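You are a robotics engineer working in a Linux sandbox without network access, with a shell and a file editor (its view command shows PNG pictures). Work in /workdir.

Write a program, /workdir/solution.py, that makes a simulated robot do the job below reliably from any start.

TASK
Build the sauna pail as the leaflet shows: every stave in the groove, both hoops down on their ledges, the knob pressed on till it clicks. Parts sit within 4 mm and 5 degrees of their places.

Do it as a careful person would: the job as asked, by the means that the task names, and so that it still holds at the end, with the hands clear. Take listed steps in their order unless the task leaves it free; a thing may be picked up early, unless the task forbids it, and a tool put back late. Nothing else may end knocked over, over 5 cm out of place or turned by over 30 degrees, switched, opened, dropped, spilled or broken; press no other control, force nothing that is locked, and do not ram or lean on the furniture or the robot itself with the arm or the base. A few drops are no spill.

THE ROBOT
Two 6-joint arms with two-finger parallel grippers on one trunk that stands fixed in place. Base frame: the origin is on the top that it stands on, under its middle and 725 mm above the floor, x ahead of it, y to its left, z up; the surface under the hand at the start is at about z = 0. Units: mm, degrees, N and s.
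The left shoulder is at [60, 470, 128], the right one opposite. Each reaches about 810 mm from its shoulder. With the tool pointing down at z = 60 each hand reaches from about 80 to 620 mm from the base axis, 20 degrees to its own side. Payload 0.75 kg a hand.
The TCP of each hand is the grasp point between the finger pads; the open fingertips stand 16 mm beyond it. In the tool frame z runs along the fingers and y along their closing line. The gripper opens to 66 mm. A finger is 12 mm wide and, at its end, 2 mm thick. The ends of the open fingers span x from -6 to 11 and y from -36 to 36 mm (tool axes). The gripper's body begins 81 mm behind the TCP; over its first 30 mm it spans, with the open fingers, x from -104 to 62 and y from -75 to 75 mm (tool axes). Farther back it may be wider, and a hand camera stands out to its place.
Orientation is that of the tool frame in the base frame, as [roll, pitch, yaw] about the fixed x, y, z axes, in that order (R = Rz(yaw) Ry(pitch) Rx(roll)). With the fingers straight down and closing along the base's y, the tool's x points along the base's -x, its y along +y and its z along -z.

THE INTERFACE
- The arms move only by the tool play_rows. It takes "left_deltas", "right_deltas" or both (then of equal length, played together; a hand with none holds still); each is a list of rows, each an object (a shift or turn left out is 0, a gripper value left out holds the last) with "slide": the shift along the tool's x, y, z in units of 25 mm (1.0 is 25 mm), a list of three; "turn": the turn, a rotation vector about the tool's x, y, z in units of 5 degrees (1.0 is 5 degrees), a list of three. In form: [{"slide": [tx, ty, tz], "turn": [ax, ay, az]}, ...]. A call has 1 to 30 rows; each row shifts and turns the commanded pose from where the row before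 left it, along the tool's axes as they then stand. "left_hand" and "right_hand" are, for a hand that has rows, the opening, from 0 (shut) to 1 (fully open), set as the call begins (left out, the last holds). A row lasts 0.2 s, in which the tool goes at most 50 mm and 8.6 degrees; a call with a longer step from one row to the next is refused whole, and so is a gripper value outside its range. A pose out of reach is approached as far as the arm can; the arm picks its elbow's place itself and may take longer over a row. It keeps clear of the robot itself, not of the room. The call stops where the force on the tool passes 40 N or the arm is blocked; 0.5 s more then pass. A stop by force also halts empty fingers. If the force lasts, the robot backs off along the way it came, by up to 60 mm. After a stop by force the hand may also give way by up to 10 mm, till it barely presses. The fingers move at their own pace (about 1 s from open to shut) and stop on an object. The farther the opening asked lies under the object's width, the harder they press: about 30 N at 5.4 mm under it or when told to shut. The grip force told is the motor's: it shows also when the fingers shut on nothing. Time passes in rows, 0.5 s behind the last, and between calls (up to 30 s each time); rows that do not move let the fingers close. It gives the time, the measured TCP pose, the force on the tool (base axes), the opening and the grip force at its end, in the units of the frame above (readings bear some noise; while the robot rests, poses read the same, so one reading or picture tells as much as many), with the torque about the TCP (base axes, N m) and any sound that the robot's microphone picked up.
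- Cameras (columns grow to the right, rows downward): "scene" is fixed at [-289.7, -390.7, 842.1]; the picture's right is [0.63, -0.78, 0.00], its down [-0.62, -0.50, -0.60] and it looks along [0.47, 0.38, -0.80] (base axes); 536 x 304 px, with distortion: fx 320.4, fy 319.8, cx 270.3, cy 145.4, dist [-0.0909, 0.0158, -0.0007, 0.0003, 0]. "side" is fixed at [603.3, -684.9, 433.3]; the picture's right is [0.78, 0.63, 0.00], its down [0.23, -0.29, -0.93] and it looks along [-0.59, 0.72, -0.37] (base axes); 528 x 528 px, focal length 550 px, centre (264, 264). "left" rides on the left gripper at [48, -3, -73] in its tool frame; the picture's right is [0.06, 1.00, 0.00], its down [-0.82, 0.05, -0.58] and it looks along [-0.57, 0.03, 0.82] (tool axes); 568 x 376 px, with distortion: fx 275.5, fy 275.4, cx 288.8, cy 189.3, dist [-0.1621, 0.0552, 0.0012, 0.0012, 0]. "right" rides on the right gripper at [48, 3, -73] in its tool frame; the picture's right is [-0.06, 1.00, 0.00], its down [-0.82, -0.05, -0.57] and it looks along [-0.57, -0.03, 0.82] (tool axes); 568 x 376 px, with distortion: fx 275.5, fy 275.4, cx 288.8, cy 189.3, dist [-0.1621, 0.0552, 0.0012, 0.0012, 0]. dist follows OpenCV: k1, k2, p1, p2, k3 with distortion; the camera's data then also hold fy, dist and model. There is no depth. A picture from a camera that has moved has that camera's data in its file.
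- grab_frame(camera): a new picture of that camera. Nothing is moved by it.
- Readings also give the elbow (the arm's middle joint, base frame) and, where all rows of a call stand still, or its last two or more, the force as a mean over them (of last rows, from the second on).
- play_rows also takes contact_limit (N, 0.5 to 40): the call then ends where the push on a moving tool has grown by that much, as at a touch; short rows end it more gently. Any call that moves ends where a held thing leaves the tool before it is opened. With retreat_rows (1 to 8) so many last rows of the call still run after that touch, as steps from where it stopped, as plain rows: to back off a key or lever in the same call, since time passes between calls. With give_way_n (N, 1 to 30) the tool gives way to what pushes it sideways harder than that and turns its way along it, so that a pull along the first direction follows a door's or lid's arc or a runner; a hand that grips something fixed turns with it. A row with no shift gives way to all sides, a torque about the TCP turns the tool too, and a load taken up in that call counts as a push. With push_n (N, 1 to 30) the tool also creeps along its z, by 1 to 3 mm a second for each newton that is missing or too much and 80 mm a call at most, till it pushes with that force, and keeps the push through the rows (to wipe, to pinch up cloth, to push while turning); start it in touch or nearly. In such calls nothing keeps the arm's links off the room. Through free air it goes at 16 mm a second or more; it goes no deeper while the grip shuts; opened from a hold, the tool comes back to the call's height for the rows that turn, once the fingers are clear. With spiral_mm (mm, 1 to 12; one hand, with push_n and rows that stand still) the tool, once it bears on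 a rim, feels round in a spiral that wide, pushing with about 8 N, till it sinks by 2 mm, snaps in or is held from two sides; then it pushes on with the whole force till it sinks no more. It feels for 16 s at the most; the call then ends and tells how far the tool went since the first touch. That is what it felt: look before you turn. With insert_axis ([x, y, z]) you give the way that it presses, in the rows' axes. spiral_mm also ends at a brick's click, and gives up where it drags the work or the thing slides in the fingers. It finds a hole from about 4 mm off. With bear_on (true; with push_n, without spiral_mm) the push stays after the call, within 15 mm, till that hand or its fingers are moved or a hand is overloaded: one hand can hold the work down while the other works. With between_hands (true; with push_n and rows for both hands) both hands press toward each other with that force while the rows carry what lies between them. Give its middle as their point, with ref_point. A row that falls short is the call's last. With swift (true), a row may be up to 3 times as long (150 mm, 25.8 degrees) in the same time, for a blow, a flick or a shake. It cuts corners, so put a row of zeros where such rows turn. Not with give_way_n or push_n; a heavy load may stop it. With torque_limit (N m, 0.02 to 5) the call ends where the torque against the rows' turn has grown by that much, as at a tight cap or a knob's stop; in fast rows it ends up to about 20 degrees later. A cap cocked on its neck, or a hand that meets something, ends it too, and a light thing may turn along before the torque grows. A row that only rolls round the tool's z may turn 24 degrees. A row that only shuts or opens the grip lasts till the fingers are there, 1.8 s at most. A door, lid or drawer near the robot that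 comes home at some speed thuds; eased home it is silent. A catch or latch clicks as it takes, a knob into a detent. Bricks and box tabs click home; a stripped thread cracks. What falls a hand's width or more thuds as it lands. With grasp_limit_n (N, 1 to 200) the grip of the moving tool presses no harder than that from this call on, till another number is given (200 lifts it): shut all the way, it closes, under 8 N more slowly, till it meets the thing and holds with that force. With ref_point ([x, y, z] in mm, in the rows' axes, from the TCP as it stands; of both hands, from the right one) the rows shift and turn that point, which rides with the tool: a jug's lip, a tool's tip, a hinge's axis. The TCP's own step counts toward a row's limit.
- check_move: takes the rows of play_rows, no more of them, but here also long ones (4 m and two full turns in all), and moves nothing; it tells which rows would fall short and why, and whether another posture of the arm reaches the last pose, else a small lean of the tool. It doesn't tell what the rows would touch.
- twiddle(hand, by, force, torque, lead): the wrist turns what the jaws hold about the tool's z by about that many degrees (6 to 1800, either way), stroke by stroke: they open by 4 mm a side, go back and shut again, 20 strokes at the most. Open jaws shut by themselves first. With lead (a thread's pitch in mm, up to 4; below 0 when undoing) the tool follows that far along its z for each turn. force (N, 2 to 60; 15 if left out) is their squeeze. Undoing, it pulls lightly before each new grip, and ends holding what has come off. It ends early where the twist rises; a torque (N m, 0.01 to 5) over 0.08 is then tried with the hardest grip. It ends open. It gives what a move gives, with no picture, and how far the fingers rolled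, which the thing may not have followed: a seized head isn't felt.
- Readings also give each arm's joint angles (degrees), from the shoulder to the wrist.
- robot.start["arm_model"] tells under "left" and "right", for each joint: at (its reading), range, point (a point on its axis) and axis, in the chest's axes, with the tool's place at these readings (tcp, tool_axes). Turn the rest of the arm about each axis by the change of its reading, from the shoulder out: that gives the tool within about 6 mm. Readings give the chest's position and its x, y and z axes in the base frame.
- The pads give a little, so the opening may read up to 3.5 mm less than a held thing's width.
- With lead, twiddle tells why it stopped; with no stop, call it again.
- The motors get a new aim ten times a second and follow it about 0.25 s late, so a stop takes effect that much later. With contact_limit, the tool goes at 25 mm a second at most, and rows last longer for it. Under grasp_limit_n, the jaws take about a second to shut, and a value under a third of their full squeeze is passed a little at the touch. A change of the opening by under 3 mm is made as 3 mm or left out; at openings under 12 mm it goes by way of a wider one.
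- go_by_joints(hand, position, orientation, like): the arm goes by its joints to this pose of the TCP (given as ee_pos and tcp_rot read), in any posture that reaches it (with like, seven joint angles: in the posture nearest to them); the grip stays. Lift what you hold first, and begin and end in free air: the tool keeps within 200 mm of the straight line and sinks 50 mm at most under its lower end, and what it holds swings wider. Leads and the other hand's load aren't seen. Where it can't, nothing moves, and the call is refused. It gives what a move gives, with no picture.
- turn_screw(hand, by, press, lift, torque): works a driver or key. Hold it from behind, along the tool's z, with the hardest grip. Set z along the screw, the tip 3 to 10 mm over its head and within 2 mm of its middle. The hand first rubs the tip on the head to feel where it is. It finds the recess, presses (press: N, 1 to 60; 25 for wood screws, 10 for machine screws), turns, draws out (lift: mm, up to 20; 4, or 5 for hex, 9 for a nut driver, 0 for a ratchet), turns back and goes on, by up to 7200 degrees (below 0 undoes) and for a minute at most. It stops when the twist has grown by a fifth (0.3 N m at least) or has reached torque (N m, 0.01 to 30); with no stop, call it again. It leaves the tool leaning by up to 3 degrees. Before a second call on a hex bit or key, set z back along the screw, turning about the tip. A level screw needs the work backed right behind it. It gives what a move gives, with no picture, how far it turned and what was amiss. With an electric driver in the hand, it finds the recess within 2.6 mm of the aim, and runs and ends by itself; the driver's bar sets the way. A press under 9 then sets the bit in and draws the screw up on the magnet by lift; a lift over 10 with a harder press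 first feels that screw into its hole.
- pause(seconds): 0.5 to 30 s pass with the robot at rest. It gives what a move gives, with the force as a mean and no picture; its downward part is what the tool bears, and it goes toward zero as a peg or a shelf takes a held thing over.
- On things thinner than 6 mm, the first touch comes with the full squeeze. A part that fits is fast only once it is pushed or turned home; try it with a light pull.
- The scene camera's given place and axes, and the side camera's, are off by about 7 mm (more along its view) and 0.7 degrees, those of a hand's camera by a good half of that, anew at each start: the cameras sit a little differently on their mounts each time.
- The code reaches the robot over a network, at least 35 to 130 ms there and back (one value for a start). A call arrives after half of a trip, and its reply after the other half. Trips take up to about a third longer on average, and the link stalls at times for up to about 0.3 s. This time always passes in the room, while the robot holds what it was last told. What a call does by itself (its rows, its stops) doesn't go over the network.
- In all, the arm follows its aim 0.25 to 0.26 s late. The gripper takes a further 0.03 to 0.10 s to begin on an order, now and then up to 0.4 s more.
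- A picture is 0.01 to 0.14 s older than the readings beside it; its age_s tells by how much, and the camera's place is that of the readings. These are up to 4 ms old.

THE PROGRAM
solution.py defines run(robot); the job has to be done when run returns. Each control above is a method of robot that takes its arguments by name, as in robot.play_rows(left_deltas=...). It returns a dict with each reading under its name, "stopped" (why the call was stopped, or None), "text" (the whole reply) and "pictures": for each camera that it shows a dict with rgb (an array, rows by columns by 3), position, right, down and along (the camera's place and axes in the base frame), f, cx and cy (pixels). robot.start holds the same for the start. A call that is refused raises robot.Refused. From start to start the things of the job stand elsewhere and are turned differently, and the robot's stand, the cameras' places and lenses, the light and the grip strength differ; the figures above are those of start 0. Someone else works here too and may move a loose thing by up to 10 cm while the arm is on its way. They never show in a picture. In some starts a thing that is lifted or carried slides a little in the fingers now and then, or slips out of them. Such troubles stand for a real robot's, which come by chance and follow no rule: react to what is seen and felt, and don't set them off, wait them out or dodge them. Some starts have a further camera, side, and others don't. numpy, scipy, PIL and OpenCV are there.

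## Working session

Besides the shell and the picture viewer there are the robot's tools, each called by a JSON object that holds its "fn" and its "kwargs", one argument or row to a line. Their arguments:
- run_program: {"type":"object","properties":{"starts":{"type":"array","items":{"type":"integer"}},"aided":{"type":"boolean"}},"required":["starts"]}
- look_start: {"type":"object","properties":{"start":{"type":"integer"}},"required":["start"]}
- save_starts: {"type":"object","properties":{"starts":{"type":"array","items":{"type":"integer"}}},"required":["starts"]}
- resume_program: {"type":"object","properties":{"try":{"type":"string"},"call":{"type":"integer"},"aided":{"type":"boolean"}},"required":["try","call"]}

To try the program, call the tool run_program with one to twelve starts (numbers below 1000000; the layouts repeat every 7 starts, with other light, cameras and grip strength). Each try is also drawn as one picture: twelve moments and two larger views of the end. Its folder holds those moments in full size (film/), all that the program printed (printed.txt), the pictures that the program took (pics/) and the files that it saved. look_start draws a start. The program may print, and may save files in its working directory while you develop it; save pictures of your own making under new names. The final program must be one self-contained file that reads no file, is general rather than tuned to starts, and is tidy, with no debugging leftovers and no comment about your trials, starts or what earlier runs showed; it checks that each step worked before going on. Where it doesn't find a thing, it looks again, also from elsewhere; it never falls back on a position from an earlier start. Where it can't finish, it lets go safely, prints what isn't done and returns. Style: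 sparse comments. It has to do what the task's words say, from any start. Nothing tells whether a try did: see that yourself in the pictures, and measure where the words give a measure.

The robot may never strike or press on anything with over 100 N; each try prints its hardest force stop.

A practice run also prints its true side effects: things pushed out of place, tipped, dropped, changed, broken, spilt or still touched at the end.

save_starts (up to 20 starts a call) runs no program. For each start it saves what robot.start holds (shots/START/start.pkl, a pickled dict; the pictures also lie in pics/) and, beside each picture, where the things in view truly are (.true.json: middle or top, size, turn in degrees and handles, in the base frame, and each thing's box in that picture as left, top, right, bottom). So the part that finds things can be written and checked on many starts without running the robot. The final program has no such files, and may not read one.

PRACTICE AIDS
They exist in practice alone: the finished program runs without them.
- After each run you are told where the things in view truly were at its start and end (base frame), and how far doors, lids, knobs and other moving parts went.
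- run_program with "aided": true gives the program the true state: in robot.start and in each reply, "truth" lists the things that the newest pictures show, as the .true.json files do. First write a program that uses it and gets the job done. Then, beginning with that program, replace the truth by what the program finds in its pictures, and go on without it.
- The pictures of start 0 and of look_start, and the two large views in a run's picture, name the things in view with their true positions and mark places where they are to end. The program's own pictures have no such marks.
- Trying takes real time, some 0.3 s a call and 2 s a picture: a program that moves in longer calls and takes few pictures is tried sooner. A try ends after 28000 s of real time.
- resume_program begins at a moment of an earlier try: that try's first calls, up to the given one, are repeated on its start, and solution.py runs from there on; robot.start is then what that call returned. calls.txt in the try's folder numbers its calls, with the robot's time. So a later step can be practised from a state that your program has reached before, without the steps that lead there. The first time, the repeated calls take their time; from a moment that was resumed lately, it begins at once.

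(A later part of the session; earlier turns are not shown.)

{"fn": "run_program", "kwargs": {
  "starts": [104,105,112,113,114,115,116,117,118,119,120,125],
  "aided": true
}}

```text
start 104: the program ran to its end; ended at 877 s after 519 calls; force stops 0; side effects: none; picture: runs/048_start104/film.png
truly, at the start (base frame, mm): pail bottom middle [162.0, -15.0, 16.0], turned -88.0 degrees; handle stave middle [264.0, 226.0, 111.0], turned -95.0 degrees; stave middle [260.0, 176.0, 76.0], turned -95.0 degrees; stave middle [256.0, 126.0, 76.0], turned -95.0 degrees; stave middle [204.0, 231.0, 76.0], turned -95.0 degrees; stave middle [200.0, 181.0, 76.0], turned -95.0 degrees; stave middle [196.0, 131.0, 76.0], turned -95.0 degrees; stave middle [238.0, -197.0, 76.0], turned -91.0 degrees; stave middle [238.0, -247.0, 76.0], turned -91.0 degrees; stave middle [237.0, -297.0, 76.0], turned -91.0 degrees; stave middle [178.0, -197.0, 76.0], turned -91.0 degrees; stave middle [178.0, -247.0, 76.0], turned -91.0 degrees; stave middle [177.0, -297.0, 76.0], turned -91.0 degrees; copper hoop middle [23.0, 238.0, 9.0], turned -97.0 degrees; black hoop middle [23.0, -262.0, 9.0], turned -93.0 degrees; grip knob middle [30.0, -118.0, 14.0], turned -83.0 degrees
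truly, at the end (base frame, mm): pail bottom middle [228.0, -29.0, 16.0], turned -74.0 degrees; handle stave middle [309.0, -7.0, 105.0], turned 16.0 degrees; stave middle [168.0, 28.0, 70.0], turned 136.0 degrees; stave middle [147.0, -10.0, 70.0], turned 166.0 degrees; stave middle [205.0, 50.0, 70.0], turned 106.0 degrees; stave middle [248.0, 51.0, 70.0], turned 76.0 degrees; stave middle [286.0, 30.0, 70.0], turned 46.0 degrees; stave middle [251.0, -109.0, 70.0], turned -74.0 degrees; stave middle [288.0, -87.0, 70.0], turned -44.0 degrees; stave middle [308.0, -50.0, 70.0], turned -14.0 degrees; stave middle [148.0, -54.0, 70.0], turned -163.0 degrees; stave middle [171.0, -90.0, 70.0], turned -133.0 degrees; stave middle [209.0, -110.0, 70.0], turned -103.0 degrees; copper hoop middle [228.0, -29.0, 73.0], turned -10.0 degrees; black hoop middle [228.0, -30.0, 113.0], turned 179.0 degrees; grip knob middle [306.0, -8.0, 205.0], turned -172.0 degrees
The pail is built.

start 105: the program ran to its end; ended at 935 s after 519 calls; force stops 0; side effects: none; picture: runs/048_start105/film.png
truly, at the start (base frame, mm): pail bottom middle [186.0, 13.0, 16.0], turned -77.0 degrees; handle stave middle [258.0, 278.0, 111.0], turned -101.0 degrees; stave middle [249.0, 229.0, 76.0], turned -101.0 degrees; stave middle [239.0, 180.0, 76.0], turned -101.0 degrees; stave middle [199.0, 289.0, 76.0], turned -101.0 degrees; stave middle [190.0, 240.0, 76.0], turned -101.0 degrees; stave middle [180.0, 191.0, 76.0], turned -101.0 degrees; stave middle [247.0, -223.0, 76.0], turned -97.0 degrees; stave middle [241.0, -272.0, 76.0], turned -97.0 degrees; stave middle [235.0, -322.0, 76.0], turned -97.0 degrees; stave middle [188.0, -215.0, 76.0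], turned -97.0 degrees; stave middle [182.0, -265.0, 76.0], turned -97.0 degrees; stave middle [175.0, -314.0, 76.0], turned -97.0 degrees; copper hoop middle [38.0, 254.0, 9.0], turned -89.0 degrees; black hoop middle [23.0, -251.0, 9.0], turned -84.0 degrees; grip knob middle [18.0, -95.0, 14.0], turned -94.0 degrees
truly, at the end (base frame, mm): pail bottom middle [239.0, -1.0, 16.0], turned -75.0 degrees; handle stave middle [320.0, 20.0, 105.0], turned 15.0 degrees; stave middle [181.0, 58.0, 70.0], turned 135.0 degrees; stave middle [159.0, 22.0, 70.0], turned 164.0 degrees; stave middle [218.0, 79.0, 70.0], turned 105.0 degrees; stave middle [261.0, 79.0, 70.0], turned 75.0 degrees; stave middle [299.0, 57.0, 70.0], turned 45.0 degrees; stave middle [319.0, -23.0, 70.0], turned -15.0 degrees; stave middle [297.0, -60.0, 70.0], turned -45.0 degrees; stave middle [159.0, -21.0, 70.0], turned -166.0 degrees; stave middle [259.0, -81.0, 70.0], turned -76.0 degrees; stave middle [216.0, -79.0, 70.0], turned -105.0 degrees; stave middle [179.0, -58.0, 70.0], turned -136.0 degrees; copper hoop middle [240.0, -1.0, 73.0], turned -19.0 degrees; black hoop middle [240.0, -1.0, 113.0], turned -135.0 degrees; grip knob middle [317.0, 19.0, 205.0], turned 174.0 degrees
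Trying again, as the right arm was stopped on its way.
The pail is built.

start 112: the program ran to its end; ended at 917 s after 520 calls; force stops 0; side effects: none; picture: runs/048_start112/film.png
truly, at the start (base frame, mm): pail bottom middle [186.0, 13.0, 16.0], turned -77.0 degrees; handle stave middle [258.0, 278.0, 111.0], turned -101.0 degrees; stave middle [249.0, 229.0, 76.0], turned -101.0 degrees; stave middle [239.0, 180.0, 76.0], turned -101.0 degrees; stave middle [199.0, 289.0, 76.0], turned -101.0 degrees; stave middle [190.0, 240.0, 76.0], turned -101.0 degrees; stave middle [180.0, 191.0, 76.0], turned -101.0 degrees; stave middle [247.0, -223.0, 76.0], turned -97.0 degrees; stave middle [241.0, -272.0, 76.0], turned -97.0 degrees; stave middle [235.0, -322.0, 76.0], turned -97.0 degrees; stave middle [188.0, -215.0, 76.0], turned -97.0 degrees; stave middle [182.0, -265.0, 76.0], turned -97.0 degrees; stave middle [175.0, -314.0, 76.0], turned -97.0 degrees; copper hoop middle [38.0, 254.0, 9.0], turned -89.0 degrees; black hoop middle [23.0, -251.0, 9.0], turned -84.0 degrees; grip knob middle [18.0, -95.0, 14.0], turned -94.0 degrees
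truly, at the end (base frame, mm): pail bottom middle [240.0, -4.0, 16.0], turned -75.0 degrees; handle stave middle [320.0, 19.0, 105.0], turned 16.0 degrees; stave middle [180.0, 54.0, 70.0], turned 135.0 degrees; stave middle [160.0, 16.0, 70.0], turned 165.0 degrees; stave middle [218.0, 76.0, 70.0], turned 106.0 degrees; stave middle [261.0, 77.0, 70.0], turned 76.0 degrees; stave middle [298.0, 56.0, 70.0], turned 46.0 degrees; stave middle [321.0, -25.0, 70.0], turned -14.0 degrees; stave middle [300.0, -62.0, 70.0], turned -44.0 degrees; stave middle [160.0, -26.0, 70.0], turned -165.0 degrees; stave middle [263.0, -84.0, 70.0], turned -75.0 degrees; stave middle [220.0, -85.0, 70.0], turned -104.0 degrees; stave middle [183.0, -64.0, 70.0], turned -135.0 degrees; copper hoop middle [240.0, -4.0, 73.0], turned -8.0 degrees; black hoop middle [241.0, -4.0, 113.0], turned -134.0 degrees; grip knob middle [317.0, 18.0, 205.0], turned 166.0 degrees
The pail is built.

start 113: the program ran to its end; ended at 905 s after 508 calls; force stops 0; side effects: none; picture: runs/048_start113/film.png
truly, at the start (base frame, mm): pail bottom middle [207.0, -26.0, 16.0], turned -95.0 degrees; handle stave middle [319.0, 233.0, 111.0], turned -106.0 degrees; stave middle [306.0, 185.0, 76.0], turned -106.0 degrees; stave middle [292.0, 137.0, 76.0], turned -106.0 degrees; stave middle [261.0, 249.0, 76.0], turned -106.0 degrees; stave middle [248.0, 201.0, 76.0], turned -106.0 degrees; stave middle [234.0, 153.0, 76.0], turned -106.0 degrees; stave middle [323.0, -232.0, 76.0], turned -93.0 degrees; stave middle [321.0, -282.0, 76.0], turned -93.0 degrees; stave middle [319.0, -332.0, 76.0], turned -93.0 degrees; stave middle [263.0, -229.0, 76.0], turned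 -93.0 degrees; stave middle [261.0, -279.0, 76.0], turned -93.0 degrees; stave middle [259.0, -329.0, 76.0], turned -93.0 degrees; copper hoop middle [73.0, 193.0, 9.0], turned -90.0 degrees; black hoop middle [71.0, -279.0, 9.0], turned -100.0 degrees; grip knob middle [67.0, -137.0, 14.0], turned -73.0 degrees
truly, at the end (base frame, mm): pail bottom middle [241.0, -17.0, 16.0], turned -74.0 degrees; handle stave middle [320.0, 8.0, 105.0], turned 17.0 degrees; stave middle [181.0, 40.0, 70.0], turned 137.0 degrees; stave middle [160.0, 1.0, 70.0], turned 167.0 degrees; stave middle [218.0, 63.0, 70.0], turned 107.0 degrees; stave middle [261.0, 64.0, 70.0], turned 77.0 degrees; stave middle [299.0, 44.0, 70.0], turned 47.0 degrees; stave middle [322.0, -35.0, 70.0], turned -13.0 degrees; stave middle [303.0, -73.0, 70.0], turned -43.0 degrees; stave middle [266.0, -95.0, 70.0], turned -73.0 degrees; stave middle [224.0, -97.0, 70.0], turned -103.0 degrees; stave middle [185.0, -78.0, 70.0], turned -133.0 degrees; stave middle [162.0, -42.0, 70.0], turned -163.0 degrees; copper hoop middle [241.0, -16.0, 73.0], turned -2.0 degrees; black hoop middle [242.0, -17.0, 113.0], turned 172.0 degrees; grip knob middle [316.0, 6.0, 205.0], turned -153.0 degrees
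The pail is built.

start 114: the program ran to its end; ended at 976 s after 578 calls; force stops 0; side effects: none; picture: runs/048_start114/film.png
truly, at the start (base frame, mm): pail bottom middle [218.0, -51.0, 16.0], turned -94.0 degrees; handle stave middle [312.0, 208.0, 111.0], turned -97.0 degrees; stave middle [306.0, 159.0, 76.0], turned -97.0 degrees; stave middle [300.0, 109.0, 76.0], turned -97.0 degrees; stave middle [253.0, 216.0, 76.0], turned -97.0 degrees; stave middle [247.0, 166.0, 76.0], turned -97.0 degrees; stave middle [241.0, 116.0, 76.0], turned -97.0 degrees; stave middle [310.0, -255.0, 76.0], turned -99.0 degrees; stave middle [302.0, -304.0, 76.0], turned -99.0 degrees; stave middle [295.0, -354.0, 76.0], turned -99.0 degrees; stave middle [250.0, -246.0, 76.0], turned -99.0 degrees; stave middle [243.0, -295.0, 76.0], turned -99.0 degrees; stave middle [235.0, -344.0, 76.0], turned -99.0 degrees; copper hoop middle [81.0, 200.0, 9.0], turned -100.0 degrees; black hoop middle [78.0, -279.0, 9.0], turned -80.0 degrees; grip knob middle [32.0, -126.0, 14.0], turned -89.0 degrees
truly, at the end (base frame, mm): pail bottom middle [232.0, -36.0, 16.0], turned -77.0 degrees; handle stave middle [313.0, -17.0, 105.0], turned 13.0 degrees; stave middle [175.0, 24.0, 70.0], turned 133.0 degrees; stave middle [152.0, -12.0, 70.0], turned 163.0 degrees; stave middle [213.0, 43.0, 70.0], turned 103.0 degrees; stave middle [256.0, 43.0, 70.0], turned 73.0 degrees; stave middle [292.0, 21.0, 70.0], turned 44.0 degrees; stave middle [311.0, -61.0, 70.0], turned -17.0 degrees; stave middle [288.0, -97.0, 70.0], turned -47.0 degrees; stave middle [250.0, -117.0, 70.0], turned -77.0 degrees; stave middle [208.0, -116.0, 70.0], turned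 -106.0 degrees; stave middle [171.0, -93.0, 70.0], turned -137.0 degrees; stave middle [151.0, -56.0, 70.0], turned -166.0 degrees; copper hoop middle [232.0, -36.0, 73.0], turned -9.0 degrees; black hoop middle [232.0, -37.0, 113.0], turned -170.0 degrees; grip knob middle [309.0, -18.0, 205.0], turned -179.0 degrees
The pail is built.

start 115: the program ran to its end; ended at 963 s after 563 calls; force stops 0; side effects: none; picture: runs/048_start115/film.png
truly, at the start (base frame, mm): pail bottom middle [203.0, -39.0, 16.0], turned -99.0 degrees; handle stave middle [320.0, 242.0, 111.0], turned -91.0 degrees; stave middle [320.0, 192.0, 76.0], turned -91.0 degrees; stave middle [319.0, 142.0, 76.0], turned -91.0 degrees; stave middle [260.0, 243.0, 76.0], turned -91.0 degrees; stave middle [260.0, 193.0, 76.0], turned -91.0 degrees; stave middle [259.0, 143.0, 76.0], turned -91.0 degrees; stave middle [310.0, -261.0, 76.0], turned -107.0 degrees; stave middle [296.0, -309.0, 76.0], turned -107.0 degrees; stave middle [282.0, -357.0, 76.0], turned -107.0 degrees; stave middle [253.0, -244.0, 76.0], turned -107.0 degrees; stave middle [238.0, -292.0, 76.0], turned -107.0 degrees; stave middle [224.0, -340.0, 76.0], turned -107.0 degrees; copper hoop middle [82.0, 199.0, 9.0], turned -104.0 degrees; black hoop middle [62.0, -266.0, 9.0], turned -90.0 degrees; grip knob middle [-1.0, -117.0, 14.0], turned -90.0 degrees
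truly, at the end (base frame, mm): pail bottom middle [241.0, -11.0, 16.0], turned -74.0 degrees; handle stave middle [321.0, 13.0, 105.0], turned 17.0 degrees; stave middle [181.0, 46.0, 70.0], turned 136.0 degrees; stave middle [160.0, 9.0, 70.0], turned 166.0 degrees; stave middle [217.0, 69.0, 70.0], turned 106.0 degrees; stave middle [260.0, 70.0, 70.0], turned 77.0 degrees; stave middle [298.0, 49.0, 70.0], turned 47.0 degrees; stave middle [321.0, -30.0, 70.0], turned -13.0 degrees; stave middle [302.0, -67.0, 70.0], turned -44.0 degrees; stave middle [265.0, -91.0, 70.0], turned -74.0 degrees; stave middle [222.0, -90.0, 70.0], turned -104.0 degrees; stave middle [183.0, -70.0, 70.0], turned -134.0 degrees; stave middle [161.0, -34.0, 70.0], turned -164.0 degrees; copper hoop middle [242.0, -11.0, 73.0], turned -16.0 degrees; black hoop middle [242.0, -11.0, 113.0], turned 177.0 degrees; grip knob middle [319.0, 12.0, 205.0], turned 168.0 degrees
Trying again, as the black hoop slipped out of the right hand.
Trying again, as the black hoop slipped out of the right hand.
Trying again, as the black hoop is not where it was.
The pail is built.

start 116: the program ran to its end; ended at 924 s after 517 calls; force stops 0; side effects: none; picture: runs/048_start116/film.png
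truly, at the start (base frame, mm): pail bottom middle [219.0, -53.0, 16.0], turned -90.0 degrees; handle stave middle [301.0, 198.0, 111.0], turned -95.0 degrees; stave middle [297.0, 148.0, 76.0], turned -95.0 degrees; stave middle [293.0, 98.0, 76.0], turned -95.0 degrees; stave middle [241.0, 203.0, 76.0], turned -95.0 degrees; stave middle [237.0, 153.0, 76.0], turned -95.0 degrees; stave middle [233.0, 103.0, 76.0], turned -95.0 degrees; stave middle [300.0, -250.0, 76.0], turned -88.0 degrees; stave middle [302.0, -300.0, 76.0], turned -88.0 degrees; stave middle [304.0, -350.0, 76.0], turned -88.0 degrees; stave middle [240.0, -252.0, 76.0], turned -88.0 degrees; stave middle [242.0, -302.0, 76.0], turned -88.0 degrees; stave middle [244.0, -352.0, 76.0], turned -88.0 degrees; copper hoop middle [85.0, 207.0, 9.0], turned -94.0 degrees; black hoop middle [86.0, -271.0, 9.0], turned -91.0 degrees; grip knob middle [5.0, -121.0, 14.0], turned -112.0 degrees
truly, at the end (base frame, mm): pail bottom middle [234.0, -52.0, 16.0], turned -77.0 degrees; handle stave middle [315.0, -34.0, 105.0], turned 12.0 degrees; stave middle [177.0, 8.0, 70.0], turned 133.0 degrees; stave middle [154.0, -28.0, 70.0], turned 163.0 degrees; stave middle [214.0, 29.0, 70.0], turned 103.0 degrees; stave middle [258.0, 28.0, 70.0], turned 73.0 degrees; stave middle [295.0, 5.0, 70.0], turned 43.0 degrees; stave middle [253.0, -133.0, 70.0], turned -77.0 degrees; stave middle [290.0, -113.0, 70.0], turned -48.0 degrees; stave middle [313.0, -77.0, 70.0], turned -18.0 degrees; stave middle [153.0, -71.0, 70.0], turned -167.0 degrees; stave middle [173.0, -109.0, 70.0], turned -137.0 degrees; stave middle [210.0, -131.0, 70.0], turned -107.0 degrees; copper hoop middle [234.0, -51.0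, 73.0], turned -5.0 degrees; black hoop middle [234.0, -52.0, 113.0], turned 179.0 degrees; grip knob middle [312.0, -35.0, 205.0], turned 153.0 degrees
The pail is built.

start 117: the program ran to its end; ended at 918 s after 532 calls; force stops 0; side effects: none; picture: runs/048_start117/film.png
truly, at the start (base frame, mm): pail bottom middle [212.0, -37.0, 16.0], turned -86.0 degrees; handle stave middle [311.0, 251.0, 111.0], turned -105.0 degrees; stave middle [298.0, 202.0, 76.0], turned -105.0 degrees; stave middle [285.0, 154.0, 76.0], turned -105.0 degrees; stave middle [253.0, 266.0, 76.0], turned -105.0 degrees; stave middle [240.0, 218.0, 76.0], turned -105.0 degrees; stave middle [227.0, 170.0, 76.0], turned -105.0 degrees; stave middle [288.0, -263.0, 76.0], turned -91.0 degrees; stave middle [287.0, -313.0, 76.0], turned -91.0 degrees; stave middle [286.0, -363.0, 76.0], turned -91.0 degrees; stave middle [228.0, -262.0, 76.0], turned -91.0 degrees; stave middle [227.0, -312.0, 76.0], turned -91.0 degrees; stave middle [226.0, -362.0, 76.0], turned -91.0 degrees; copper hoop middle [72.0, 201.0, 9.0], turned -92.0 degrees; black hoop middle [71.0, -277.0, 9.0], turned -93.0 degrees; grip knob middle [3.0, -134.0, 14.0], turned -85.0 degrees
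truly, at the end (base frame, mm): pail bottom middle [234.0, -11.0, 16.0], turned -75.0 degrees; handle stave middle [314.0, 12.0, 105.0], turned 16.0 degrees; stave middle [175.0, 47.0, 70.0], turned 135.0 degrees; stave middle [153.0, 10.0, 70.0], turned 166.0 degrees; stave middle [211.0, 69.0, 70.0], turned 105.0 degrees; stave middle [254.0, 70.0, 70.0], turned 76.0 degrees; stave middle [292.0, 49.0, 70.0], turned 45.0 degrees; stave middle [314.0, -31.0, 70.0], turned -14.0 degrees; stave middle [294.0, -68.0, 70.0], turned -45.0 degrees; stave middle [257.0, -90.0, 70.0], turned -75.0 degrees; stave middle [214.0, -91.0, 70.0], turned -105.0 degrees; stave middle [176.0, -69.0, 70.0], turned -135.0 degrees; stave middle [154.0, -33.0, 70.0], turned -164.0 degrees; copper hoop middle [234.0, -12.0, 73.0], turned -5.0 degrees; black hoop middle [234.0, -11.0, 113.0], turned 176.0 degrees; grip knob middle [311.0, 11.0, 205.0], turned 169.0 degrees
Trying again, as the left hand missed the copper hoop.
The pail is built.

start 118: the program ran to its end; ended at 916 s after 522 calls; force stops 0; side effects: none; picture: runs/048_start118/film.png
truly, at the start (base frame, mm): pail bottom middle [162.0, -15.0, 16.0], turned -88.0 degrees; handle stave middle [264.0, 226.0, 111.0], turned -95.0 degrees; stave middle [260.0, 176.0, 76.0], turned -95.0 degrees; stave middle [256.0, 126.0, 76.0], turned -95.0 degrees; stave middle [204.0, 231.0, 76.0], turned -95.0 degrees; stave middle [200.0, 181.0, 76.0], turned -95.0 degrees; stave middle [196.0, 131.0, 76.0], turned -95.0 degrees; stave middle [238.0, -197.0, 76.0], turned -91.0 degrees; stave middle [238.0, -247.0, 76.0], turned -91.0 degrees; stave middle [237.0, -297.0, 76.0], turned -91.0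 degrees; stave middle [178.0, -197.0, 76.0], turned -91.0 degrees; stave middle [178.0, -247.0, 76.0], turned -91.0 degrees; stave middle [177.0, -297.0, 76.0], turned -91.0 degrees; copper hoop middle [23.0, 238.0, 9.0], turned -97.0 degrees; black hoop middle [23.0, -262.0, 9.0], turned -93.0 degrees; grip knob middle [30.0, -118.0, 14.0], turned -83.0 degrees
truly, at the end (base frame, mm): pail bottom middle [229.0, -30.0, 16.0], turned -73.0 degrees; handle stave middle [308.0, -6.0, 105.0], turned 18.0 degrees; stave middle [169.0, 26.0, 70.0], turned 137.0 degrees; stave middle [148.0, -11.0, 70.0], turned 166.0 degrees; stave middle [205.0, 49.0, 70.0], turned 107.0 degrees; stave middle [248.0, 50.0, 70.0], turned 77.0 degrees; stave middle [286.0, 30.0, 70.0], turned 47.0 degrees; stave middle [254.0, -109.0, 70.0], turned -73.0 degrees; stave middle [290.0, -86.0, 70.0], turned -43.0 degrees; stave middle [310.0, -48.0, 70.0], turned -13.0 degrees; stave middle [149.0, -54.0, 70.0], turned -164.0 degrees; stave middle [173.0, -91.0, 70.0], turned -133.0 degrees; stave middle [211.0, -111.0, 70.0], turned -103.0 degrees; copper hoop middle [229.0, -29.0, 73.0], turned -47.0 degrees; black hoop middle [229.0, -32.0, 113.0], turned 178.0 degrees; grip knob middle [304.0, -7.0, 205.0], turned -172.0 degrees
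The pail is built.

start 119: the program ran to its end; ended at 909 s after 534 calls; force stops 0; side effects: none; picture: runs/048_start119/film.png
truly, at the start (base frame, mm): pail bottom middle [186.0, 13.0, 16.0], turned -77.0 degrees; handle stave middle [258.0, 278.0, 111.0], turned -101.0 degrees; stave middle [249.0, 229.0, 76.0], turned -101.0 degrees; stave middle [239.0, 180.0, 76.0], turned -101.0 degrees; stave middle [199.0, 289.0, 76.0], turned -101.0 degrees; stave middle [190.0, 240.0, 76.0], turned -101.0 degrees; stave middle [180.0, 191.0, 76.0], turned -101.0 degrees; stave middle [247.0, -223.0, 76.0], turned -97.0 degrees; stave middle [241.0, -272.0, 76.0], turned -97.0 degrees; stave middle [235.0, -322.0, 76.0], turned -97.0 degrees; stave middle [188.0, -215.0, 76.0], turned -97.0 degrees; stave middle [182.0, -265.0, 76.0], turned -97.0 degrees; stave middle [175.0, -314.0, 76.0], turned -97.0 degrees; copper hoop middle [38.0, 254.0, 9.0], turned -89.0 degrees; black hoop middle [23.0, -251.0, 9.0], turned -84.0 degrees; grip knob middle [18.0, -95.0, 14.0], turned -94.0 degrees
truly, at the end (base frame, mm): pail bottom middle [240.0, 2.0, 16.0], turned -73.0 degrees; handle stave middle [319.0, 27.0, 105.0], turned 17.0 degrees; stave middle [179.0, 59.0, 70.0], turned 137.0 degrees; stave middle [159.0, 21.0, 70.0], turned 166.0 degrees; stave middle [216.0, 82.0, 70.0], turned 107.0 degrees; stave middle [259.0, 83.0, 70.0], turned 77.0 degrees; stave middle [297.0, 64.0, 70.0], turned 48.0 degrees; stave middle [321.0, -17.0, 70.0], turned -13.0 degrees; stave middle [300.0, -55.0, 70.0], turned -44.0 degrees; stave middle [161.0, -21.0, 70.0], turned -163.0 degrees; stave middle [264.0, -77.0, 70.0], turned -74.0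 degrees; stave middle [221.0, -78.0, 70.0], turned -104.0 degrees; stave middle [183.0, -58.0, 70.0], turned -133.0 degrees; copper hoop middle [240.0, 2.0, 73.0], turned -10.0 degrees; black hoop middle [240.0, 2.0, 113.0], turned -135.0 degrees; grip knob middle [315.0, 26.0, 205.0], turned 166.0 degrees
The pail is built.

start 120: the program ran to its end; ended at 939 s after 529 calls; force stops 0; side effects: none; picture: runs/048_start120/film.png
truly, at the start (base frame, mm): pail bottom middle [207.0, -26.0, 16.0], turned -95.0 degrees; handle stave middle [319.0, 233.0, 111.0], turned -106.0 degrees; stave middle [306.0, 185.0, 76.0], turned -106.0 degrees; stave middle [292.0, 137.0, 76.0], turned -106.0 degrees; stave middle [261.0, 249.0, 76.0], turned -106.0 degrees; stave middle [248.0, 201.0, 76.0], turned -106.0 degrees; stave middle [234.0, 153.0, 76.0], turned -106.0 degrees; stave middle [323.0, -232.0, 76.0], turned -93.0 degrees; stave middle [321.0, -282.0, 76.0], turned -93.0 degrees; stave middle [319.0, -332.0, 76.0], turned -93.0 degrees; stave middle [263.0, -229.0, 76.0], turned -93.0 degrees; stave middle [261.0, -279.0, 76.0], turned -93.0 degrees; stave middle [259.0, -329.0, 76.0], turned -93.0 degrees; copper hoop middle [73.0, 193.0, 9.0], turned -90.0 degrees; black hoop middle [71.0, -279.0, 9.0], turned -100.0 degrees; grip knob middle [67.0, -137.0, 14.0], turned -73.0 degrees
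truly, at the end (base frame, mm): pail bottom middle [236.0, -13.0, 16.0], turned -73.0 degrees; handle stave middle [316.0, 12.0, 105.0], turned 17.0 degrees; stave middle [175.0, 43.0, 70.0], turned 137.0 degrees; stave middle [155.0, 5.0, 70.0], turned 167.0 degrees; stave middle [211.0, 66.0, 70.0], turned 107.0 degrees; stave middle [254.0, 68.0, 70.0], turned 77.0 degrees; stave middle [293.0, 48.0, 70.0], turned 48.0 degrees; stave middle [317.0, -31.0, 70.0], turned -13.0 degrees; stave middle [297.0, -69.0, 70.0], turned -43.0 degrees; stave middle [260.0, -91.0, 70.0], turned -73.0 degrees; stave middle [218.0, -93.0, 70.0], turned -103.0 degrees; stave middle [180.0, -73.0, 70.0], turned -133.0 degrees; stave middle [157.0, -37.0, 70.0], turned -162.0 degrees; copper hoop middle [236.0, -11.0, 73.0], turned -1.0 degrees; black hoop middle [237.0, -14.0, 113.0], turned 171.0 degrees; grip knob middle [312.0, 11.0, 205.0], turned -153.0 degrees
The pail is built.

start 125: the program ran to its end; ended at 872 s after 509 calls; force stops 0; side effects: none; picture: runs/048_start125/film.png
truly, at the start (base frame, mm): pail bottom middle [162.0, -15.0, 16.0], turned -88.0 degrees; handle stave middle [264.0, 226.0, 111.0], turned -95.0 degrees; stave middle [260.0, 176.0, 76.0], turned -95.0 degrees; stave middle [256.0, 126.0, 76.0], turned -95.0 degrees; stave middle [204.0, 231.0, 76.0], turned -95.0 degrees; stave middle [200.0, 181.0, 76.0], turned -95.0 degrees; stave middle [196.0, 131.0, 76.0], turned -95.0 degrees; stave middle [238.0, -197.0, 76.0], turned -91.0 degrees; stave middle [238.0, -247.0, 76.0], turned -91.0 degrees; stave middle [237.0, -297.0, 76.0], turned -91.0 degrees; stave middle [178.0, -197.0, 76.0], turned -91.0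 degrees; stave middle [178.0, -247.0, 76.0], turned -91.0 degrees; stave middle [177.0, -297.0, 76.0], turned -91.0 degrees; copper hoop middle [23.0, 238.0, 9.0], turned -97.0 degrees; black hoop middle [23.0, -262.0, 9.0], turned -93.0 degrees; grip knob middle [30.0, -118.0, 14.0], turned -83.0 degrees
truly, at the end (base frame, mm): pail bottom middle [228.0, -24.0, 16.0], turned -78.0 degrees; handle stave middle [309.0, -6.0, 105.0], turned 13.0 degrees; stave middle [173.0, 38.0, 70.0], turned 131.0 degrees; stave middle [150.0, 2.0, 70.0], turned 162.0 degrees; stave middle [211.0, 57.0, 70.0], turned 102.0 degrees; stave middle [254.0, 55.0, 70.0], turned 72.0 degrees; stave middle [290.0, 32.0, 70.0], turned 42.0 degrees; stave middle [246.0, -104.0, 70.0], turned -78.0 degrees; stave middle [284.0, -86.0, 70.0], turned -49.0 degrees; stave middle [307.0, -49.0, 70.0], turned -18.0 degrees; stave middle [147.0, -40.0, 70.0], turned -168.0 degrees; stave middle [166.0, -79.0, 70.0], turned -138.0 degrees; stave middle [202.0, -102.0, 70.0], turned -108.0 degrees; copper hoop middle [228.0, -24.0, 73.0], turned -46.0 degrees; black hoop middle [228.0, -25.0, 113.0], turned -172.0 degrees; grip knob middle [306.0, -7.0, 205.0], turned -176.0 degrees
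The pail is built.
```

```bash
cd /workdir; python3 dev/rep.py 048
```

```text
# 048_start104 | The pail is built.
   2 drags | 0:t10 [0.73 y1 z4] | 5:t26 !lim | 8:t10 [0.60 y-3 z-1] d1 [0.79 y5 z1] | hoop !lim s-0 e-2.6 on.82 on.81 z64 t1 | hoop s0 e-1.8 on.94 on.94 z102 t1 | knob d6 snap
# 048_start105 | The pail is built.
   2 drags | 0:t10 [0.68 y4 z0] | 5:t20 [0.47 y1 z-0] | 6:t24 [0.76 y6 z0] | 11:t12 [0.84 y-14 z-0] | 8:t10 [0.84 y2 z-13] P0.48/30 | 9:t10 P0.51/22 | hoop s0 e-2.4 on.79 on.54 z65 t1 | hoop !lim !reach <the right arm was stopped on its way> | hoop !lim s-0 e-5.3 on.88 on.82 z103 t1 | knob d5 snap
# 048_start112 | The pail is built.
   2 drags | 9:t10 P0.45/33 | hoop s1 e-4.8 on.86 on.77 z64 t1 | hoop !lim s-0 e-2.8 on.95 on.83 z103 t1 | knob d-1 d5 snap
# 048_start113 | The pail is built.
   2 drags | 4:t10 p3=0.47 [0.53 y0 z0] | 5:t26 [0.52 y1 z-0] | 8:t10 P0.51/37 | hoop s-0 e-2.9 on.71 on.80 z64 t0 | hoop s0 e-3.2 on.87 on.93 z103 t1 | knob d6 snap
# 048_start114 | The pail is built.
   2 drags | 5:t34 d4 d-1 d3 d-1 | hoop s0 e-0.7 e-0.6 e-0.7 e-2.2 W0.67/160 on.53 on.91 z63 t1 | hoop s-0 e-2.2 on.84 on.88 z103 t1 | knob d7 snap
# 048_start115 | The pail is built.
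   3 drags | 5:t24 p4=0.57 [0.49 y1 z-0] | 8:t10 P0.51/34 | hoop s0 e-3.1 on.80 W0.65/166 W0.65/166 W0.65/166 on.83 z64 t0 | hoop !left <the black hoop slipped out of the right hand> | hoop !left <the black hoop slipped out of the right hand> | hoop N0.02 <the black hoop is not where it was> | hoop N0.41 s-0 W0.67/135 e-4.8 on.92 W0.50/128 W0.50/128 W0.47/121 on.91 z103 t1 W0.53/134 W0.54/136 W0.53/134 | knob d4 snap
# 048_start116 | The pail is built.
   3 drags | 5:t28 [0.81 y2 z-4] | 8:t10 P0.41/13 | hoop s-0 e-1.4 on.71 on.83 z64 t1 | hoop s-0 e-1.1 on.92 on.95 z103 t1 | knob d6 snap
# 048_start117 | The pail is built.
   2 drags | 0:t10 [0.72 y1 z-6] | 4:t10 p3=0.59 [0.52 y1 z0] | 6:t18 P0.53/36 | 10:t10 [0.90 y1 z-4] | 8:t10 P0.49/27 | hoop <the left hand missed the copper hoop> | hoop s0 e-1.4 on.75 on.67 z65 t0 | hoop s-0 e-2.4 on.87 on.76 z103 t1 | knob d5 snap
# 048_start118 | The pail is built.
   3 drags | 5:t28 !lim | 8:t10 P0.50/12 | hoop !lim s-0 e-4.9 W0.65/159 W0.66/166 on.84 on.90 z63 t1 | hoop s0 W0.65/140 e-5.1 on.97 on.73 z103 t1 | knob d6 snap
# 048_start119 | The pail is built.
   3 drags | 5:t20 [0.54 y-0 z-0] | 8:t10 P0.51/18 | 9:t10 P0.48/31 d0 P0.48/30 | hoop s0 e-2.6 on.84 on.82 z64 t1 | hoop !lim s-0 e-2.7 on.96 on.89 z103 t1 | knob d5 snap
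# 048_start120 | The pail is built.
   2 drags | 0:t10 [0.67 y5 z0] d4 | 8:t10 P0.41/31 | hoop s0 e-3.0 on.60 on.93 z63 t0 | hoop s0 W0.62/138 W0.63/139 W0.63/140 e2.2 e-3.8 on.91 on.77 z102 t1 | knob d5 snap
# 048_start125 | The pail is built.
   2 drags | 5:t26 [0.53 y2 z-0] | hoop !lim s-1 e-3.9 on.78 on.84 z63 t0 | hoop s-0 e-3.9 on.88 on.91 z102 t1 | knob d6 snap
```

```bash
cd /workdir; ls; ls dev; ls runs | tail -15; cat runs/048_start105/notes.txt | cut -c1-220 | tail -80
```

```text
dev
pics
runs
shots
solution.py
start0
a1.py
a2.py
a3.py
a4.py
a5.py
a6.py
a7.py
a8.py
b.sh
base0.py
base1.py
build.py
crop.py
d1.py
ed.py
final_042.py
g1.py
g2.py
g3.py
g4.py
g5.py
h1.py
h2.py
h3.py
h4.py
h5.py
h6.py
h7.py
h8.py
h9.py
i1.py
i2.py
i3.py
j1.py
j2.py
k1.py
k2.py
k3.py
k4.py
kin.py
l1.py
l2.py
last.sh
lib.py
m1.py
m2.py
mm.py
mont.py
off.py
p1.py
p2.py
p3.py
plot.py
pp.py
rep.py
sh.py
src
src_031
src_033
src_037
src_038
src_041
src_old
t1.py
t2.py
t3.py
t4.py
t5.py
t6.py
t7.py
t8.py
t9.py
t_a.py
t_b.py
t_c.py
t_d.py
t_e.py
t_f.py
t_h.py
t_rack.py
tidy.py
vis1.py
x0.py
x1.py
x2.py
x3.py
x4.py
x5.py
x6.py
x7.py
x8.py
045_start6
046_start111
047_start111
048_start104
048_start105
048_start112
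048_start113
048_start114
048_start115
048_start116
048_start117
048_start118
048_start119
048_start120
048_start125
   scene 1004
scene hoop [  31.98 -254.12    9.  ]
   pic 1008 right call 434
   hoop black hoop 1.00 171 [  15.3  -248.73   -6.27]
== hoop 24.00 20.00 -40.00 -90
   !! path beyond limits [  71.06  -33.12  115.8    -3.84   72.17 -160.46] [ 88.17 -14.03 138.75  18.18  94.13  63.5 ]
   pic 1015 right call 437
   near 0.76 56 74 [-0.41  1.07  0.46]
     inch [-0. -0. -9.] -> [ 1.22  1.18 -0.07] [ 1.49 -0.64  0.16]
     inch [-0. -0. -7.] -> [ 0.89 -1.29 -0.11] [ 1.52 -0.69  0.28]
     inch [-0. -0. -4.] -> [ 0.63 -0.29  0.86] [ 1.45 -0.62  0.13]
   tip [  82.39 -304.06    5.52]
   width 2.10
   pic 1031 right call 444
   lifted 0.88 38 -0.34 [-0.54 -0.31 -0.11]
   pic 1042 right call 449
   wall 1.00 180 [230.48   1.75 131.52] [-0.22  0.39 14.54] +- [0.42 0.33 0.52]
   pic 1049 left call 452
   wall 0.93 156 [232.72  -0.8  134.19] [ 0.96 -0.38 15.35] +- [0.14 0.35 0.29]
   pic 1052 left call 453
   hoop 0.76 137 [-2.12 16.95 62.5 ] tilt [ 1.28 -0.24 -0.1 ] slid 0.58 moved [ 1.16 -0.05 -3.1 ]
   pic 1059 left call 456
   hoop 0.69 149 [-2.24  1.97 17.95] tilt [ 0.29 -4.39 -0.16] slid -2.43 moved [0.18 0.19 1.55]
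     inch [-0. -0. -3.] -> [-0.47  0.42  1.96] [ 0.63 -0.3   0.07]
     inch [-0. -0. -3.] -> [-1.09 -0.4   3.  ] [ 0.65 -0.23  0.43]
     inch [-0. -0. -7.] -> [-0.22  0.54  1.76] [ 0.32 -0.3   0.  ]
   pic 1074 left call 463
   hoop 0.87 184 [ 1.6  -0.9  -7.49] tilt [-0.13 -1.66  0.14] slid -1.15 moved [-0.09 -0.48 -0.01]
   edge [-7.84 -7.27 -6.71 -6.21 -5.8  -5.5  -5.33 -5.32 -5.45 -5.72 -6.12 -6.61 -7.16] tip 2.06
   pic 1085 left call 468
   wall 0.84 215 [232.61   0.92 134.31] [ 0.76 -0.31 15.26] +- [0.11 0.32 0.21]
   on pail 0.88 42 [  0.    -3.9  106.18] tilt [-0.37  2.52] +- [0.29 0.51 1.28]
   pic 1089 right call 469
   wall 0.87 188 [231.77   1.72 133.31] [-0.94 -0.38 12.67] +- [0.21 0.49 0.32]
   on pail 0.82 121 [ -0.06   0.59 107.2 ] tilt [-0.81 -3.47] +- [0.22 0.37 1.03]
   both 102.91 0.59 0.08 [0.39]
saved step6 call 473
   pic 1103 right call 475
   wall 0.86 190 [231.98   1.79 133.11] [-0.89 -0.38 12.44] +- [0.2  0.49 0.31]
   scene 1106
scene knob [ 25.98 -97.12  14.  ]
   pic 1110 right call 478
   knob 0.38337356 0.88 53 [  9.83 -91.48  -1.25] [ 0.13  0.19 -0.  ]
== knob 108 right -25.00 52.00 2.09 17.99 True
   pic 1119 right call 480
   near 0.79 88 [ 0.15  0.26 -0.5 ] +- [0.3  0.14 0.18]
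     inch [-0. -0. -7.] -> [0.86 0.55 2.77] [ 1.61 -0.56  0.45]
     inch [-0. -0. -7.] -> [0.9  0.43 1.03] [ 1.34 -0.53  0.48]
     inch [-0. -0. -6.] -> [1.32 1.77 1.66] [ 1.67 -0.68  0.35]
   width 29.40
   pic 1138 right call 489
   knob 0.79 57 [0.35 0.82 1.07] [-0.31 -1.26 -0.  ] +- [0.19 0.1  0.09]
   peg 0.71 37 [0.32 2.75 0.41] +- [0.53 0.59 0.51] rel [-1.77 -4.48 35.55]
   pic 1144 right call 491
   knob 0.79 56 [ 0.07 -0.03 -0.03] [-0.1  -0.32  0.  ] +- [0.2  0.1  0.09]
   peg 0.79 67 [0.9  3.14 0.34] +- [0.4  0.4  0.35] rel [-3.02 -0.86 26.02]
     inch [-0. -0. -3.] -> [ 1.93 -0.75  1.43] [ 1.01 -0.37 -0.34]
     inch [-0. -0. -3.] -> [ 1.55 -1.13  1.61] [ 0.95 -0.43 -0.37]
     inch [-0. -0. -5.] -> [2.26 0.36 1.77] [ 1.08 -0.59 -0.33]
     inch [-0. -0. -4.] -> [ 2.29 -0.28  0.54] [ 1.02 -0.52 -0.49]
   depth 5.47
     inch [-0.   -0.   -4.53] -> [ 0.1  -0.01  1.24] [-0.   -0.08 -0.03]
saved peg call 499
   pic 1166 right call 501
   on peg 0.87 93 [-0.14 -0.44 -0.33]
     inch [-0. -0. -4.] -> [-0.83 -1.72  0.7 ] [ 0.97 -0.22  0.41]
     inch [-0.  -0.  -3.5] -> [ 0.64 -1.33  2.88] [ 1.26 -0.4   0.36]
     press [311.    18.93 225.39] [0. 0. 0.] [ 3.09  6.69 12.77]
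     press [311.38  19.6  225.42] [ 0.54 -0.51  2.18] [2.71 6.16 8.73]
     press [311.21  19.09 225.33] [ 0.02 -1.54  3.  ] [2.81 6.49 4.86]
     press [311.32  19.23 225.18] [-0.22 -2.55  4.19] [2.68 6.43 1.09]
     press [311.44  19.25 225.07] [-1.01 -3.24  6.2 ] [ 2.49  6.43 -2.78]
     press [311.95  19.57 225.04] [-0.94 -4.62  8.04] [ 1.95  6.15 -6.71]
     press [311.99  18.52 224.63] [-1.15 -5.92  9.53] [  1.7    7.12 -10.26]
     press [311.8   18.26 224.7 ] [-1.39 -6.28 11.02] [  1.65   7.66 -14.25]
     press [312.23  18.81 224.63] [-1.46 -7.24 12.48] [  1.02   7.45 -18.15]
     press [312.39  19.2  224.5 ] [-1.7  -8.25 14.12] [  0.57   7.24 -22.  ]
   ~~ ['heard: snap']
     press [312.14  19.46 223.89] [-1.84 -7.98 15.24] [  0.4    7.01 -25.36]
saved step7 call 517
```

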